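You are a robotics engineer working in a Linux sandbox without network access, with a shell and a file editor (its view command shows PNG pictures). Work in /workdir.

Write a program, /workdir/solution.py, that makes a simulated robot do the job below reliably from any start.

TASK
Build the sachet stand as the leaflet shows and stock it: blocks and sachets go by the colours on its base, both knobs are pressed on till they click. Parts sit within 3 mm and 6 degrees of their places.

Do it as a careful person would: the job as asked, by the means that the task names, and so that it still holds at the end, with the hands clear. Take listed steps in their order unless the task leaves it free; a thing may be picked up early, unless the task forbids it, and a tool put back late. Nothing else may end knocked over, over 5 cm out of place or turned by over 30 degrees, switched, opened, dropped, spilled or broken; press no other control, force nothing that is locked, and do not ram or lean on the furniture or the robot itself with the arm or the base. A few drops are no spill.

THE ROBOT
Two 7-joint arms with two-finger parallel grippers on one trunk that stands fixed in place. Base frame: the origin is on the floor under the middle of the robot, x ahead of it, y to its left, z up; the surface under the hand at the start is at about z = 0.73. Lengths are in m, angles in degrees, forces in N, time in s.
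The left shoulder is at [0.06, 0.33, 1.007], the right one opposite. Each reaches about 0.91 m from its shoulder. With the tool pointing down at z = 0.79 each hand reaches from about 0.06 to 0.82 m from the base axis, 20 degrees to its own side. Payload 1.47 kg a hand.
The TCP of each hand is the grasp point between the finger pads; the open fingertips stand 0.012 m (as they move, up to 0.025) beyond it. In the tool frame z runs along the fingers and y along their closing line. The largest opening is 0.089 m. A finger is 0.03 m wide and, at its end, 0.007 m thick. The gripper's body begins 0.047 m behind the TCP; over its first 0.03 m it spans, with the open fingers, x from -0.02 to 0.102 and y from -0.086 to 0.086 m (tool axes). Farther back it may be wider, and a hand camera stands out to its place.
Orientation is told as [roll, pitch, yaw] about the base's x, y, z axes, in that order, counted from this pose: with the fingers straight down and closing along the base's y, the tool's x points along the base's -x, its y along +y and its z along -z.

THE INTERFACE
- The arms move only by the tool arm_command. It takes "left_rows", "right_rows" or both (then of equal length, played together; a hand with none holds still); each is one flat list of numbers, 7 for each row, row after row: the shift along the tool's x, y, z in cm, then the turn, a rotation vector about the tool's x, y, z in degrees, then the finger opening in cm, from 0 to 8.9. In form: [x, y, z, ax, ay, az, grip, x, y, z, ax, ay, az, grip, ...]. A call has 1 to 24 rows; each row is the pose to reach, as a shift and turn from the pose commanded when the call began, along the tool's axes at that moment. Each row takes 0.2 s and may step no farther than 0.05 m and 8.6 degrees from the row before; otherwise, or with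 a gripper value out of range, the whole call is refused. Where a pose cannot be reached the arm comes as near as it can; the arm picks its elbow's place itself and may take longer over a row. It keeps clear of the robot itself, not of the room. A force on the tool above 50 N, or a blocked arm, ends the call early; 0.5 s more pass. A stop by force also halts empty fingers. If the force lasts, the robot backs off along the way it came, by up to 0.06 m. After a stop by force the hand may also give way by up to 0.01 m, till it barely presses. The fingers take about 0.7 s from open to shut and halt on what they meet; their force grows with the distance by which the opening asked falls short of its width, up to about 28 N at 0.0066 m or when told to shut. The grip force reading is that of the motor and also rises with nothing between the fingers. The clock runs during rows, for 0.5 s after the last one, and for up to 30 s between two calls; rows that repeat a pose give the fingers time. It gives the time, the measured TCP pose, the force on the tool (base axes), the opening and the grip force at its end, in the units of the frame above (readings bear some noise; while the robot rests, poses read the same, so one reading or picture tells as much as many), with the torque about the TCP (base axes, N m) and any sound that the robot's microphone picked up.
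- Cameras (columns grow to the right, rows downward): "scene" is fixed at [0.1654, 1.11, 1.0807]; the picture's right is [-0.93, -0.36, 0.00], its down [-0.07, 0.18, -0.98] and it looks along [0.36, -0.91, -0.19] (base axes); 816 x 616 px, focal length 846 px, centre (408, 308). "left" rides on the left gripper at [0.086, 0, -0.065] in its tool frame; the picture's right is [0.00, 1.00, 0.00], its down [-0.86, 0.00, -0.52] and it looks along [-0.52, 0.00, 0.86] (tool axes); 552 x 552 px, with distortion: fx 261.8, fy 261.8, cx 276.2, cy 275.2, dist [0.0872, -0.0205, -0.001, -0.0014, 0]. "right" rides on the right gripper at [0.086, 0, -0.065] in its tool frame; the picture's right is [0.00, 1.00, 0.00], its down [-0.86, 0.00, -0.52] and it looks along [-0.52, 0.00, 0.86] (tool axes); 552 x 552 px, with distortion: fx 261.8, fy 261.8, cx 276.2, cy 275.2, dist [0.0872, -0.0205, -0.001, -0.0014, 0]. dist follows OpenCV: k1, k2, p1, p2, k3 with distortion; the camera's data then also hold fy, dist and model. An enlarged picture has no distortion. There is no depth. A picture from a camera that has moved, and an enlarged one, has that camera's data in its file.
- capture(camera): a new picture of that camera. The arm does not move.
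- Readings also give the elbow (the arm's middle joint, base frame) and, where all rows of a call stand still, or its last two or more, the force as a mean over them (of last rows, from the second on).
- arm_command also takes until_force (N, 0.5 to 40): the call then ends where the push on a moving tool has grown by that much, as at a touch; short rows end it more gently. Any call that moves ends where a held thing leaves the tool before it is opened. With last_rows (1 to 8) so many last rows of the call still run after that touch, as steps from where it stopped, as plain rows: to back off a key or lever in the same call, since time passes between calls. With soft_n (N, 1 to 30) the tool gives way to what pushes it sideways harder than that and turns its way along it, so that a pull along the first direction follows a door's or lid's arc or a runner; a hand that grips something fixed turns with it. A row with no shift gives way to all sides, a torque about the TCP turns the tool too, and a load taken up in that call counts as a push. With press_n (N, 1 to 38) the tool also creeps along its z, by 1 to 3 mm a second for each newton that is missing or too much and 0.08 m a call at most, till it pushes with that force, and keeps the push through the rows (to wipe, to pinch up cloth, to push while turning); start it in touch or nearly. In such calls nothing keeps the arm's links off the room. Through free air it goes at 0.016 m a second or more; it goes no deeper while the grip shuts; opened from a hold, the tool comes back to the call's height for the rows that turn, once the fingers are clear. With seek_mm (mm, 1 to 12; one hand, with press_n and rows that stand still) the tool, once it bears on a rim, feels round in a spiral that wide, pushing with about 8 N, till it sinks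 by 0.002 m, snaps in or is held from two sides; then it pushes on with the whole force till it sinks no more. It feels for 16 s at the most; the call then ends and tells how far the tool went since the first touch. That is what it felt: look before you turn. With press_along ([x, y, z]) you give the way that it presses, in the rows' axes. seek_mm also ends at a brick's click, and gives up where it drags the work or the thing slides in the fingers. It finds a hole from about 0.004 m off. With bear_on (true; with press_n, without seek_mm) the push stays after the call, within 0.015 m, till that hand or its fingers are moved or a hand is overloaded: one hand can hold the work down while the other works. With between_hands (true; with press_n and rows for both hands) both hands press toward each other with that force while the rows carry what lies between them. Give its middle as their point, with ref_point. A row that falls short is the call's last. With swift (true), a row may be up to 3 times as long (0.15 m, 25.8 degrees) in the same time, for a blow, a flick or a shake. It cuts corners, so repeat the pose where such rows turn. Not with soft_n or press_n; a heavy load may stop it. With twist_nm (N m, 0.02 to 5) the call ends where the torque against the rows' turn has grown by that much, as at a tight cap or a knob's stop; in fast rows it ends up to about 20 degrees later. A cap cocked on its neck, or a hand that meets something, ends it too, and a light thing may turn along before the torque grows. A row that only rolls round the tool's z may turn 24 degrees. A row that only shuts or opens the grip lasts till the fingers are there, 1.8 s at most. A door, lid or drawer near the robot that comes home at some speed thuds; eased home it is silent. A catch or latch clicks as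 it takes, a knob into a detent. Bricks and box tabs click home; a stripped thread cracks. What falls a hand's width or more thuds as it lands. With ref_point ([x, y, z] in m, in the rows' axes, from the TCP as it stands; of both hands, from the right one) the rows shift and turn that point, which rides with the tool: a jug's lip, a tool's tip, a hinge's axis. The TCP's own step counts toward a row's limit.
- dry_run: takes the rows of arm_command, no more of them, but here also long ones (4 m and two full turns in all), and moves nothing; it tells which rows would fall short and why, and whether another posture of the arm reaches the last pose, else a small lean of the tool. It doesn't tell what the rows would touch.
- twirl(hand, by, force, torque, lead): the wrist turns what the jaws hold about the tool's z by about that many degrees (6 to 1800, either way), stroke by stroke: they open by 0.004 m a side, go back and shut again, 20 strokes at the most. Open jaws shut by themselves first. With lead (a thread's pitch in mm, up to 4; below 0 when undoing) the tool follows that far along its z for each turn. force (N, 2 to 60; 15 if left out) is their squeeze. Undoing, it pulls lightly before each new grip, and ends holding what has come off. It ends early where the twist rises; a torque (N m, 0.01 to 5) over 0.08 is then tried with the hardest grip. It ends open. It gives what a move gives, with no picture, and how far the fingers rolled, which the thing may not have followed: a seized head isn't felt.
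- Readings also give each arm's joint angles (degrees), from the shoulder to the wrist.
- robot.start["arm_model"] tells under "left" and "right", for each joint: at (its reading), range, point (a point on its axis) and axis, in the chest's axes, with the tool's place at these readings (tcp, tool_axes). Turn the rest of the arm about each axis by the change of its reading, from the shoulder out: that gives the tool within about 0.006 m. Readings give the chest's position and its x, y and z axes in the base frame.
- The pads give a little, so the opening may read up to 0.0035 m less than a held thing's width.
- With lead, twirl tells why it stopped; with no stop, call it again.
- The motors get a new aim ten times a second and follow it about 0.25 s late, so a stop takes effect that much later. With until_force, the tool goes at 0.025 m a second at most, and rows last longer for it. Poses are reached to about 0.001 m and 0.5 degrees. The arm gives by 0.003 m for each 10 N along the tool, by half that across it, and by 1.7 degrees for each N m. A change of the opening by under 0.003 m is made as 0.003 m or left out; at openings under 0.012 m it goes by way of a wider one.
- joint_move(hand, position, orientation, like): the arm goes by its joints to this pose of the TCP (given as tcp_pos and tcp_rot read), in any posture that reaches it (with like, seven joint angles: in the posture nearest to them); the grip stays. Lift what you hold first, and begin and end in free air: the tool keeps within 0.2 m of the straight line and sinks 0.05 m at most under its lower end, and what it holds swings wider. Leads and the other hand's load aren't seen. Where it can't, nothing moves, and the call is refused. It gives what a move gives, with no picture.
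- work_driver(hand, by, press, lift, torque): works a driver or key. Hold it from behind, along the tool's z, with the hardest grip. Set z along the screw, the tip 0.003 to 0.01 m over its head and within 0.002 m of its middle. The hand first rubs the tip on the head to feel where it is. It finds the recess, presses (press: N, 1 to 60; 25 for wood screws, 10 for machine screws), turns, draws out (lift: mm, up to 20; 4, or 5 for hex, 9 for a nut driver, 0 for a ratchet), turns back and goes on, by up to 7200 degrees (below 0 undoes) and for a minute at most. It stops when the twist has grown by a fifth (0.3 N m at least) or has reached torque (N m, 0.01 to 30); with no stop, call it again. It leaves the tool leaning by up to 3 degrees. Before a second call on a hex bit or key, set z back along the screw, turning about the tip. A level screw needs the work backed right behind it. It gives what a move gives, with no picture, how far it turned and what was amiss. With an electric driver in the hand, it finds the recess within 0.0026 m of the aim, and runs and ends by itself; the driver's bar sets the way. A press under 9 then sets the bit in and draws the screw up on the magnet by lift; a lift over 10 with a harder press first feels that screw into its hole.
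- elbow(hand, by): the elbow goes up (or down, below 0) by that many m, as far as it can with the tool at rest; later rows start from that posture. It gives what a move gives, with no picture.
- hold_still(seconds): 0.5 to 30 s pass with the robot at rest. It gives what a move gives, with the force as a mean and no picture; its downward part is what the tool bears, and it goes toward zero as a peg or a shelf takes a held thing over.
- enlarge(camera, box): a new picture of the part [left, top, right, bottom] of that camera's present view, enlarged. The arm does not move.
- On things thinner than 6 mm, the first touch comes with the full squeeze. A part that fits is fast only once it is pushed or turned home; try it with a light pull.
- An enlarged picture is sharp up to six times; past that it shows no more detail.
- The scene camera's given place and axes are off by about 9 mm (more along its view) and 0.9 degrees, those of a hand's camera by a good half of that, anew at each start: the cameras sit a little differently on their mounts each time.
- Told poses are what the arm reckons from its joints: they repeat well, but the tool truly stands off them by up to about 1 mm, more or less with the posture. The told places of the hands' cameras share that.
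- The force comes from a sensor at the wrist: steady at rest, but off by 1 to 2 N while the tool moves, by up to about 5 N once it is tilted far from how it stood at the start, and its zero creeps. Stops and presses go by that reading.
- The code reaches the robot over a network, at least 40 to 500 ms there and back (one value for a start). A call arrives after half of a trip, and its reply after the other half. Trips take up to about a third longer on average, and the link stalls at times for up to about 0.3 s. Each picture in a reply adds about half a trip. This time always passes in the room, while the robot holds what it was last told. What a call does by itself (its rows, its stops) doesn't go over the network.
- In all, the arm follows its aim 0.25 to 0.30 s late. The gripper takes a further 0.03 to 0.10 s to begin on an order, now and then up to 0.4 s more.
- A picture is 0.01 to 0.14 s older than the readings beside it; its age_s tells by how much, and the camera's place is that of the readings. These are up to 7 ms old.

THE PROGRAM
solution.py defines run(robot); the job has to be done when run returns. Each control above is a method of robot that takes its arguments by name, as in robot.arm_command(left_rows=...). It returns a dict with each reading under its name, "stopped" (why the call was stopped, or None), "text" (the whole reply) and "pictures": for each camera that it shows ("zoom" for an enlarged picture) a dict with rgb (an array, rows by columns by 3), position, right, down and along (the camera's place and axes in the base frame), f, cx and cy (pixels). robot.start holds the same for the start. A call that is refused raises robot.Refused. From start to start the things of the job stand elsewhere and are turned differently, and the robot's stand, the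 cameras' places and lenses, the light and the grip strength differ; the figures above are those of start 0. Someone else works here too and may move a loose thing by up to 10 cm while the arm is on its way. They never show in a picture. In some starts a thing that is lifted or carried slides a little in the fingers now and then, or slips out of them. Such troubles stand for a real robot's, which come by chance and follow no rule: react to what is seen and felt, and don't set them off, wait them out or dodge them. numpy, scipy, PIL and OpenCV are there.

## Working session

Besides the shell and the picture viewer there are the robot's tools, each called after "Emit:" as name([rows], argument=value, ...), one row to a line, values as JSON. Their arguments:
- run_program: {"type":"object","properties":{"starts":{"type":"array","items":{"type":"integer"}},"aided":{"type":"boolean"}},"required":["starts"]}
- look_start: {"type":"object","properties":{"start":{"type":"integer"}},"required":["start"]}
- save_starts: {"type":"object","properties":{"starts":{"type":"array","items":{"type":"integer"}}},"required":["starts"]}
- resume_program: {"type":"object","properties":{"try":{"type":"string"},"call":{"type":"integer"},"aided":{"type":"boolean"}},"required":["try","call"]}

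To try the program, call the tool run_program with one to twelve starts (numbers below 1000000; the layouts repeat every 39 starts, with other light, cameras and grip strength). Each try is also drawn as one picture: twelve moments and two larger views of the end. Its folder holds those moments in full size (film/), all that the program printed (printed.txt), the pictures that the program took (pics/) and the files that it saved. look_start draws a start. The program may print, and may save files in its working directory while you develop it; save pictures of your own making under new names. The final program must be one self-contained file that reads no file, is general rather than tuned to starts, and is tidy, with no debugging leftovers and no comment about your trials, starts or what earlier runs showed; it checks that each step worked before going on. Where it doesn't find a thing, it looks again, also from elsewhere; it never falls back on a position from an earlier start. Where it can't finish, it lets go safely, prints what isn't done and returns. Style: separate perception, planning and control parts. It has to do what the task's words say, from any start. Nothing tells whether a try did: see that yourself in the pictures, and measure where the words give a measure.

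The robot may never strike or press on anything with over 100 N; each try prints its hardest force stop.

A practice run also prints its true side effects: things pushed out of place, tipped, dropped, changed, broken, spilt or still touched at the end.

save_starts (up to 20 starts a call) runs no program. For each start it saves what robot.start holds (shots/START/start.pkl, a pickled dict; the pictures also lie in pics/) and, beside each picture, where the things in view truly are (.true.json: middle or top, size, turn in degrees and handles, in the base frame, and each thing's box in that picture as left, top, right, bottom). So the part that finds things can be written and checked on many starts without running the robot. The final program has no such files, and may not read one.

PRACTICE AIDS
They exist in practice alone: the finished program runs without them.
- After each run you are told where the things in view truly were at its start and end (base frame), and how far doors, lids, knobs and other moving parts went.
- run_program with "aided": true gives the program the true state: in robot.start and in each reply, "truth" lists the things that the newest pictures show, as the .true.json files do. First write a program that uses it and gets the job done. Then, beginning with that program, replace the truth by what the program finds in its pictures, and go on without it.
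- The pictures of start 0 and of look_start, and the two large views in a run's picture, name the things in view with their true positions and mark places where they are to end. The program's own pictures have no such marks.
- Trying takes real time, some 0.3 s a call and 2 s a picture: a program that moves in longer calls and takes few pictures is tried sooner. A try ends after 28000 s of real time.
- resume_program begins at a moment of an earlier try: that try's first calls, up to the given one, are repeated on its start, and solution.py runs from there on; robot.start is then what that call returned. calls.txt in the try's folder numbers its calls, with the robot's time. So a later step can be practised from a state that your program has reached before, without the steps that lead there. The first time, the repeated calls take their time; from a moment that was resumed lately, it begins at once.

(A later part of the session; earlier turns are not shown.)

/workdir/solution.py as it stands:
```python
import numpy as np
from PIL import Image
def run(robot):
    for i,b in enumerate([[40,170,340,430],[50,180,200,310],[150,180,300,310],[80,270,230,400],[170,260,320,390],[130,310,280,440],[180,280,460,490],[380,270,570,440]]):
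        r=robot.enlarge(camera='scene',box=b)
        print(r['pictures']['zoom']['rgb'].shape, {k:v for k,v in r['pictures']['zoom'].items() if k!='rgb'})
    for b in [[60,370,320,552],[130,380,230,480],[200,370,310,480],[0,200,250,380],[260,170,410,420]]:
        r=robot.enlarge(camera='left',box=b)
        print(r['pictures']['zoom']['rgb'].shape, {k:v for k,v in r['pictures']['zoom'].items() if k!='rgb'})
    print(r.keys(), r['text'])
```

View /workdir/runs/003_start0/film.png

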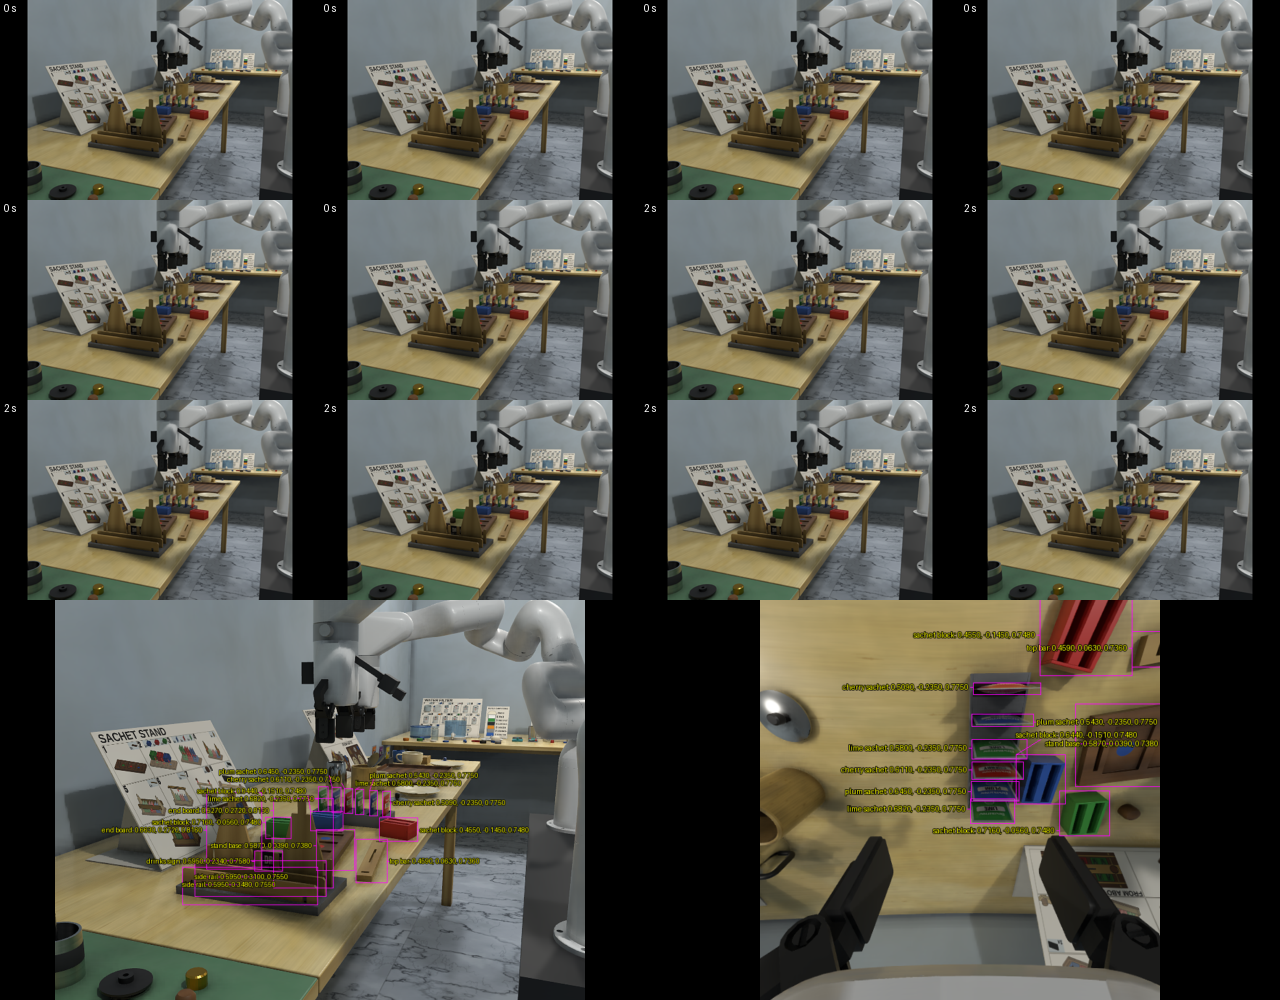

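View /workdir/runs/003_start0/pics/001_zoom.png

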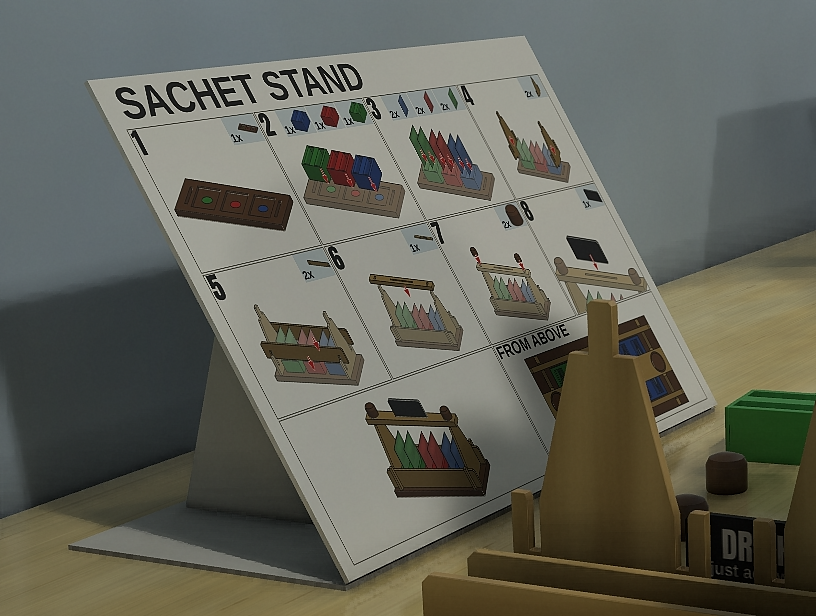

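View /workdir/runs/003_start0/pics/007_zoom.png

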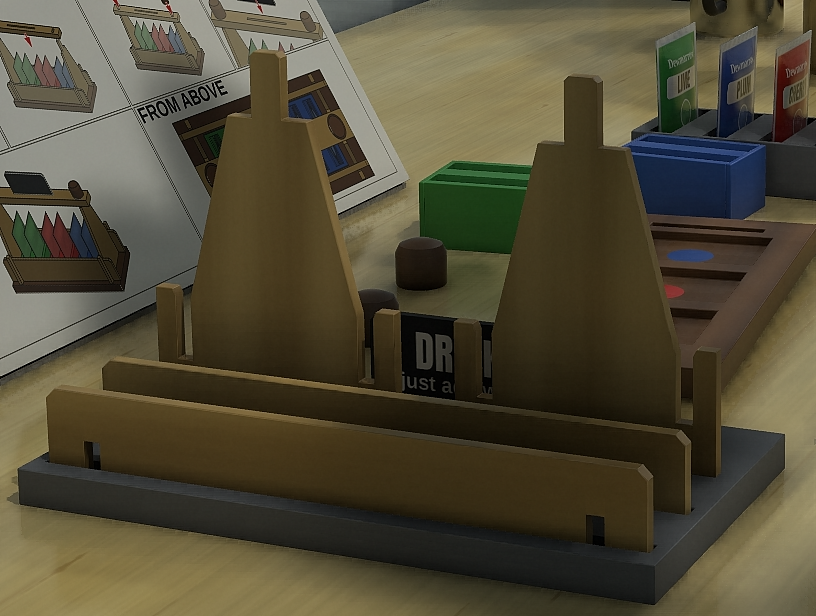

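View /workdir/runs/003_start0/pics/012_zoom.png

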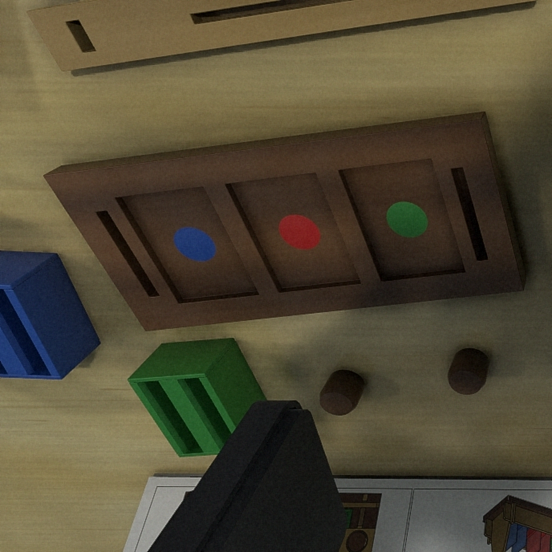

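```bash
cd /workdir; mkdir -p dev; cat > dev/explib.py <<'E'
import numpy as np, pickle, time, os
from scipy.spatial.transform import Rotation as Rot
R0=np.diag([-1.,1,-1])
def rpy2R(r): return Rot.from_euler('xyz',r,degrees=True).as_matrix()@R0
def R2rpy(R): return Rot.from_matrix(R@R0).as_euler('xyz',degrees=True)
class Arm:
    def __init__(s,robot,name):
        s.r=robot;s.n=name;s.last=robot.start
        s.sync(); s.grip=min(8.9,robot.start[name+'_grip_width']*100)
    def meas(s): return np.array(s.last[s.n+'_tcp_pos']),rpy2R(s.last[s.n+'_tcp_rot'])
    def sync(s): s.p,s.R=s.meas()
    def go(s,p=None,R=None,grip=None,step=0.04,astep=8,hold=0,minrows=1,**kw):
        p=s.p if p is None else np.array(p,float)
        R=s.R if R is None else (rpy2R(R) if np.ndim(R)==1 else R)
        if grip is not None: s.grip=grip
        while True:
            d=s.R.T@(p-s.p); rv=Rot.from_matrix(s.R.T@R).as_rotvec(degrees=True)
            n=max(minrows,int(np.ceil(max(np.linalg.norm(d)/step,np.linalg.norm(rv)/astep))))
            m=min(n,24-hold)
            rows=[]
            for i in range(1,m+1): rows+=list(d*100*i/n)+list(rv*i/n)+[s.grip]
            rows+=rows[-7:]*hold
            t=time.time()
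            r=getattr(s.r,'arm_command')(**{s.n+'_rows':[float(x) for x in rows]},**kw)
            s.last=r
            s.p=s.p+s.R@d*m/n; s.R=s.R@Rot.from_rotvec(rv*m/n,degrees=True).as_matrix()
            if r['stopped']:
                print('STOP',r['stopped']); s.sync(); break
            if m==n: break
        print(s.n,'t',r['time'],'cmd',s.p.round(4),R2rpy(s.R).round(2),'got',r[s.n+'_tcp_pos'],r[s.n+'_tcp_rot'],'F',r[s.n+'_wrist_force'],'w',r[s.n+'_grip_width'],r[s.n+'_grasp_force'],'pics',list(r['pictures']),'real %.1f'%(time.time()-t))
        return r
E
cat > dev/e1.py <<'E'
def run(robot):
    print(os.getcwd(), os.listdir('.'))
    L=Arm(robot,'left')
    r=L.go([0.56,0.13,1.0],[0,-45,0])
    print(r['text']); print(r.keys())
    t=time.time(); r=robot.capture(camera='left'); print(time.time()-t, r['text'], r.keys())
    robot.enlarge(camera='left',box=[100,0,450,350])
    for x in (110,220,330):
        for y in (60,160,260):
            robot.enlarge(camera='left',box=[x,y,x+120,y+120])
E
cat dev/explib.py dev/e1.py > solution.py
```

```text
(no output)
```

Emit:
run_program(starts=[0])

```text
start 0: the program ran to its end; ended at 4 s after 12 calls; force stops 0; side effects: none; picture: runs/004_start0/film.png
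truly, at the start (base frame, m): stand base middle [0.587, 0.039, 0.738], turned -83.0 degrees; end board middle [0.527, 0.272, 0.816], turned 0.0 degrees; side rail middle [0.595, 0.348, 0.755], turned 0.0 degrees; end board middle [0.663, 0.272, 0.816], turned 0.0 degrees; side rail middle [0.595, 0.31, 0.755], turned 0.0 degrees; top bar middle [0.459, 0.063, 0.736], turned -82.0 degrees; drinks sign middle [0.595, 0.234, 0.758], turned 0.0 degrees; sachet block middle [0.716, -0.056, 0.748], turned 6.0 degrees; lime sachet middle [0.58, -0.235, 0.775], turned -90.0 degrees; lime sachet middle [0.682, -0.235, 0.775], turned -90.0 degrees; sachet block middle [0.455, -0.145, 0.748], turned -12.0 degrees; cherry sachet middle [0.509, -0.235, 0.775], turned -90.0 degrees; cherry sachet middle [0.611, -0.235, 0.775], turned -90.0 degrees; sachet block middle [0.644, -0.151, 0.748], turned -3.0 degrees; plum sachet middle [0.543, -0.235, 0.775], turned -90.0 degrees; plum sachet middle [0.645, -0.235, 0.775], turned -90.0 degrees
truly, at the end (base frame, m): stand base middle [0.587, 0.039, 0.738], turned -83.0 degrees; end board middle [0.527, 0.272, 0.816], turned 0.0 degrees; side rail middle [0.595, 0.348, 0.755], turned 0.0 degrees; end board middle [0.663, 0.272, 0.816], turned 0.0 degrees; side rail middle [0.595, 0.31, 0.755], turned 0.0 degrees; top bar middle [0.459, 0.063, 0.736], turned -82.0 degrees; drinks sign middle [0.595, 0.234, 0.758], turned 0.0 degrees; sachet block middle [0.716, -0.056, 0.748], turned 6.0 degrees; lime sachet middle [0.58, -0.235, 0.775], turned -90.0 degrees; lime sachet middle [0.682, -0.235, 0.775], turned -90.0 degrees; sachet block middle [0.455, -0.145, 0.748], turned -12.0 degrees; cherry sachet middle [0.509, -0.235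, 0.775], turned -90.0 degrees; cherry sachet middle [0.611, -0.235, 0.775], turned -90.0 degrees; sachet block middle [0.644, -0.151, 0.748], turned -3.0 degrees; plum sachet middle [0.543, -0.235, 0.775], turned -90.0 degrees; plum sachet middle [0.645, -0.235, 0.775], turned -90.0 degrees
/workdir/runs/004_start0 ['.link', 'solution.py', 'printed.txt', 'pics']
left t 1.8 cmd [0.56 0.13 1.  ] [ -0. -45.   0.] got [0.5601, 0.1306, 0.9992] [0.0, -44.9, 0.1] F [0.8, 0.7, 0.0] w 0.0888 0.1 pics [] real 0.5
time: 1.8
left_tcp_pos: [0.5601, 0.1306, 0.9992]
left_tcp_rot: [0.0, -44.9, 0.1]
left_wrist_force: [0.8, 0.7, 0.0]
left_wrist_torque: [-0.11, 0.08, -0.06]
left_grip_width: 0.0888
left_grasp_force: 0.1
left_joint angles: [77.0, -11.4, -51.8, 133.0, -69.4, 26.3, -100.4]
left_elbow: [0.0941, 0.365, 1.301]
right_tcp_pos: [0.5855, -0.2823, 0.9807]
right_tcp_rot: [0.0, 0.0, 0.0]
right_wrist_force: [-0.3, 0.2, -0.1]
right_wrist_torque: [-0.02, -0.07, 0.0]
right_grip_width: 0.0888
right_grasp_force: 0.0
right_joint angles: [-59.4, 37.9, 83.7, 99.4, -38.5, 78.7, -148.6]
right_elbow: [0.1989, -0.4619, 1.2351]
left joints allow a turn about the tool's z of: [80.0, -280.0]
chest position: [0.0, 0.0, 1.0068]
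chest axes: [[1.0, 0.0, -0.0001], [0.0, 1.0, 0.0], [0.0001, 0.0, 1.0]]
dict_keys(['stopped', 'text', 'time', 'left_tcp_pos', 'left_tcp_rot', 'left_wrist_force', 'left_wrist_torque', 'left_grip_width', 'left_grasp_force', 'left_joint angles', 'left_elbow', 'right_tcp_pos', 'right_tcp_rot', 'right_wrist_force', 'right_wrist_torque', 'right_grip_width', 'right_grasp_force', 'right_joint angles', 'right_elbow', "left joints allow a turn about the tool's z of", 'chest position', 'chest axes', 'pictures'])
0.46038341522216797 taken dict_keys(['stopped', 'text', 'taken', 'pictures'])
```

View /workdir/runs/004_start0/pics/002_zoom.png

```text
The path /workdir/runs/004_start0/pics/002_zoom.png does not exist. Please provide a valid path.
```

```bash
cd /workdir; ls runs/004_start0/pics; cat > dev/mont.py <<'E'
import sys,numpy as np
from PIL import Image,ImageDraw
# usage: mont.py out cols scale files...
out,cols,scale=sys.argv[1],int(sys.argv[2]),float(sys.argv[3])
fs=sys.argv[4:]
rot=False
if fs[0]=='-r': rot=True; fs=fs[1:]
ims=[Image.open(f).convert('RGB') for f in fs]
if rot: ims=[i.rotate(180) for i in ims]
ims=[i.resize((int(i.width*scale),int(i.height*scale)),Image.LANCZOS) for i in ims]
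w=max(i.width for i in ims);h=max(i.height for i in ims)
rows=(len(ims)+cols-1)//cols
M=Image.new('RGB',(w*cols,h*rows))
for k,i in enumerate(ims):
    ImageDraw.Draw(i).text((3,3),'/'.join(fs[k].split('/')[-3:]).replace('/pics','')[-32:],fill=(255,255,0))
    M.paste(i,((k%cols)*w,(k//cols)*h))
M.save(out)
E
P=runs/004_start0/pics; python3 dev/mont.py tmp/m.png 3 1 -r $P/011_zoom.png $P/008_zoom.png $P/005_zoom.png $P/010_zoom.png $P/007_zoom.png $P/004_zoom.png $P/009_zoom.png $P/006_zoom.png $P/003_zoom.png
```

```text
000_left.json
000_left.png
000_right.json
000_right.png
000_scene.json
000_scene.png
002_left.json
002_left.png
003_zoom.json
003_zoom.png
004_zoom.json
004_zoom.png
005_zoom.json
005_zoom.png
006_zoom.json
006_zoom.png
007_zoom.json
007_zoom.png
008_zoom.json
008_zoom.png
009_zoom.json
009_zoom.png
010_zoom.json
010_zoom.png
011_zoom.json
011_zoom.png
012_zoom.json
012_zoom.png
```

View /workdir/tmp/m.png

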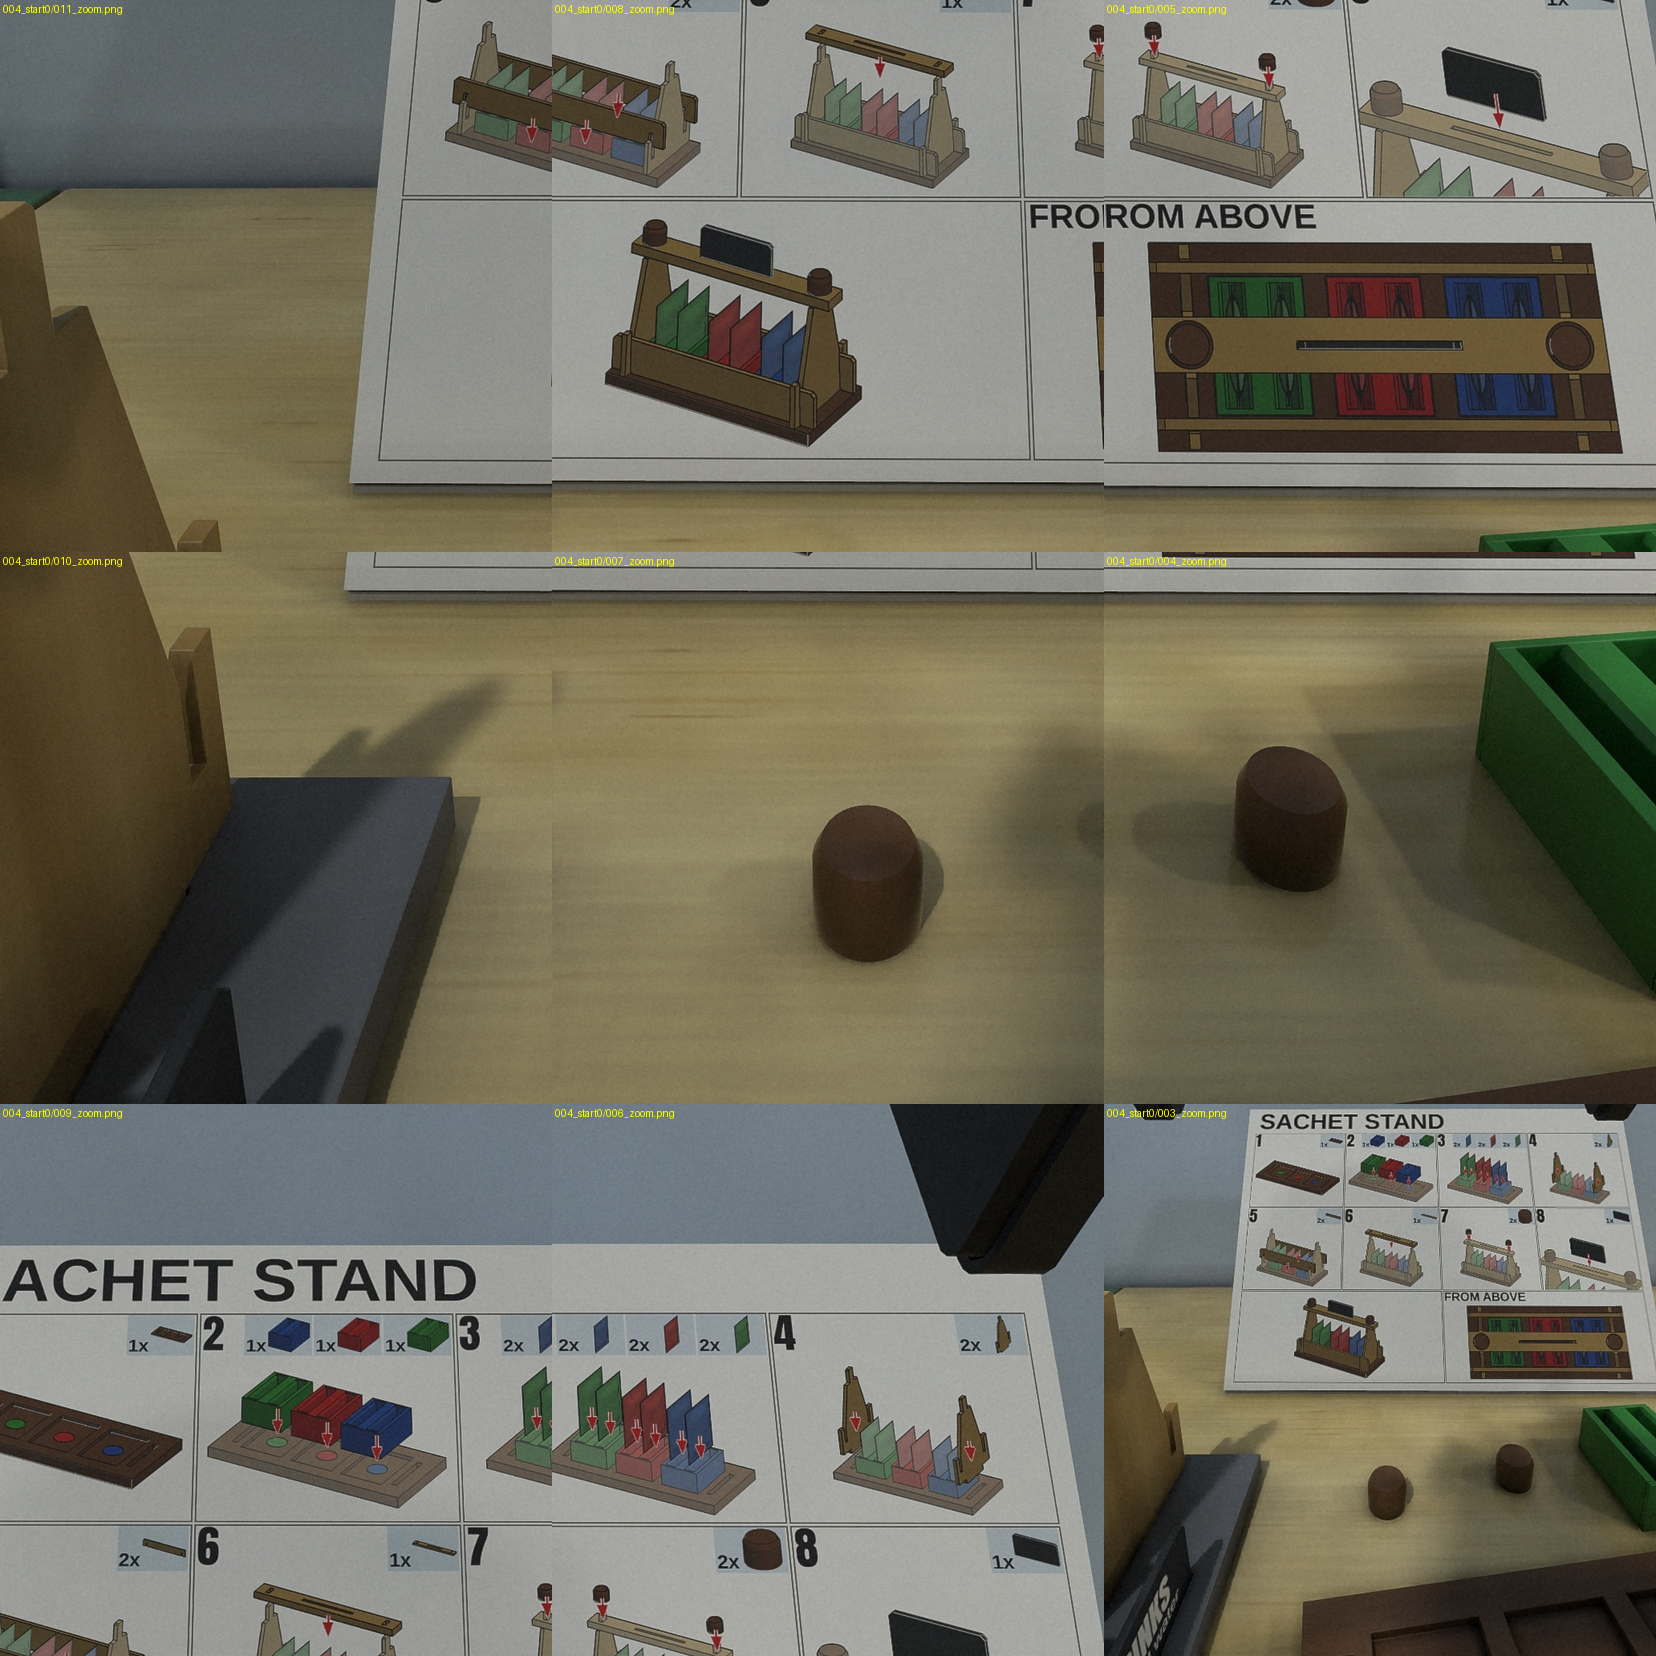

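```bash
cd /workdir; python3 dev/mont.py tmp/m.png 4 0.75 $(for s in 1 2 3 5 10 16; do echo shots/$s/pics/000_right.png shots/$s/pics/000_left.png; done); python3 dev/mont.py tmp/m2.png 3 0.65 $(for s in 1 2 3 5 10 16 29 35 36; do echo shots/$s/pics/000_scene.png; done)
```

```text
(no output)
```

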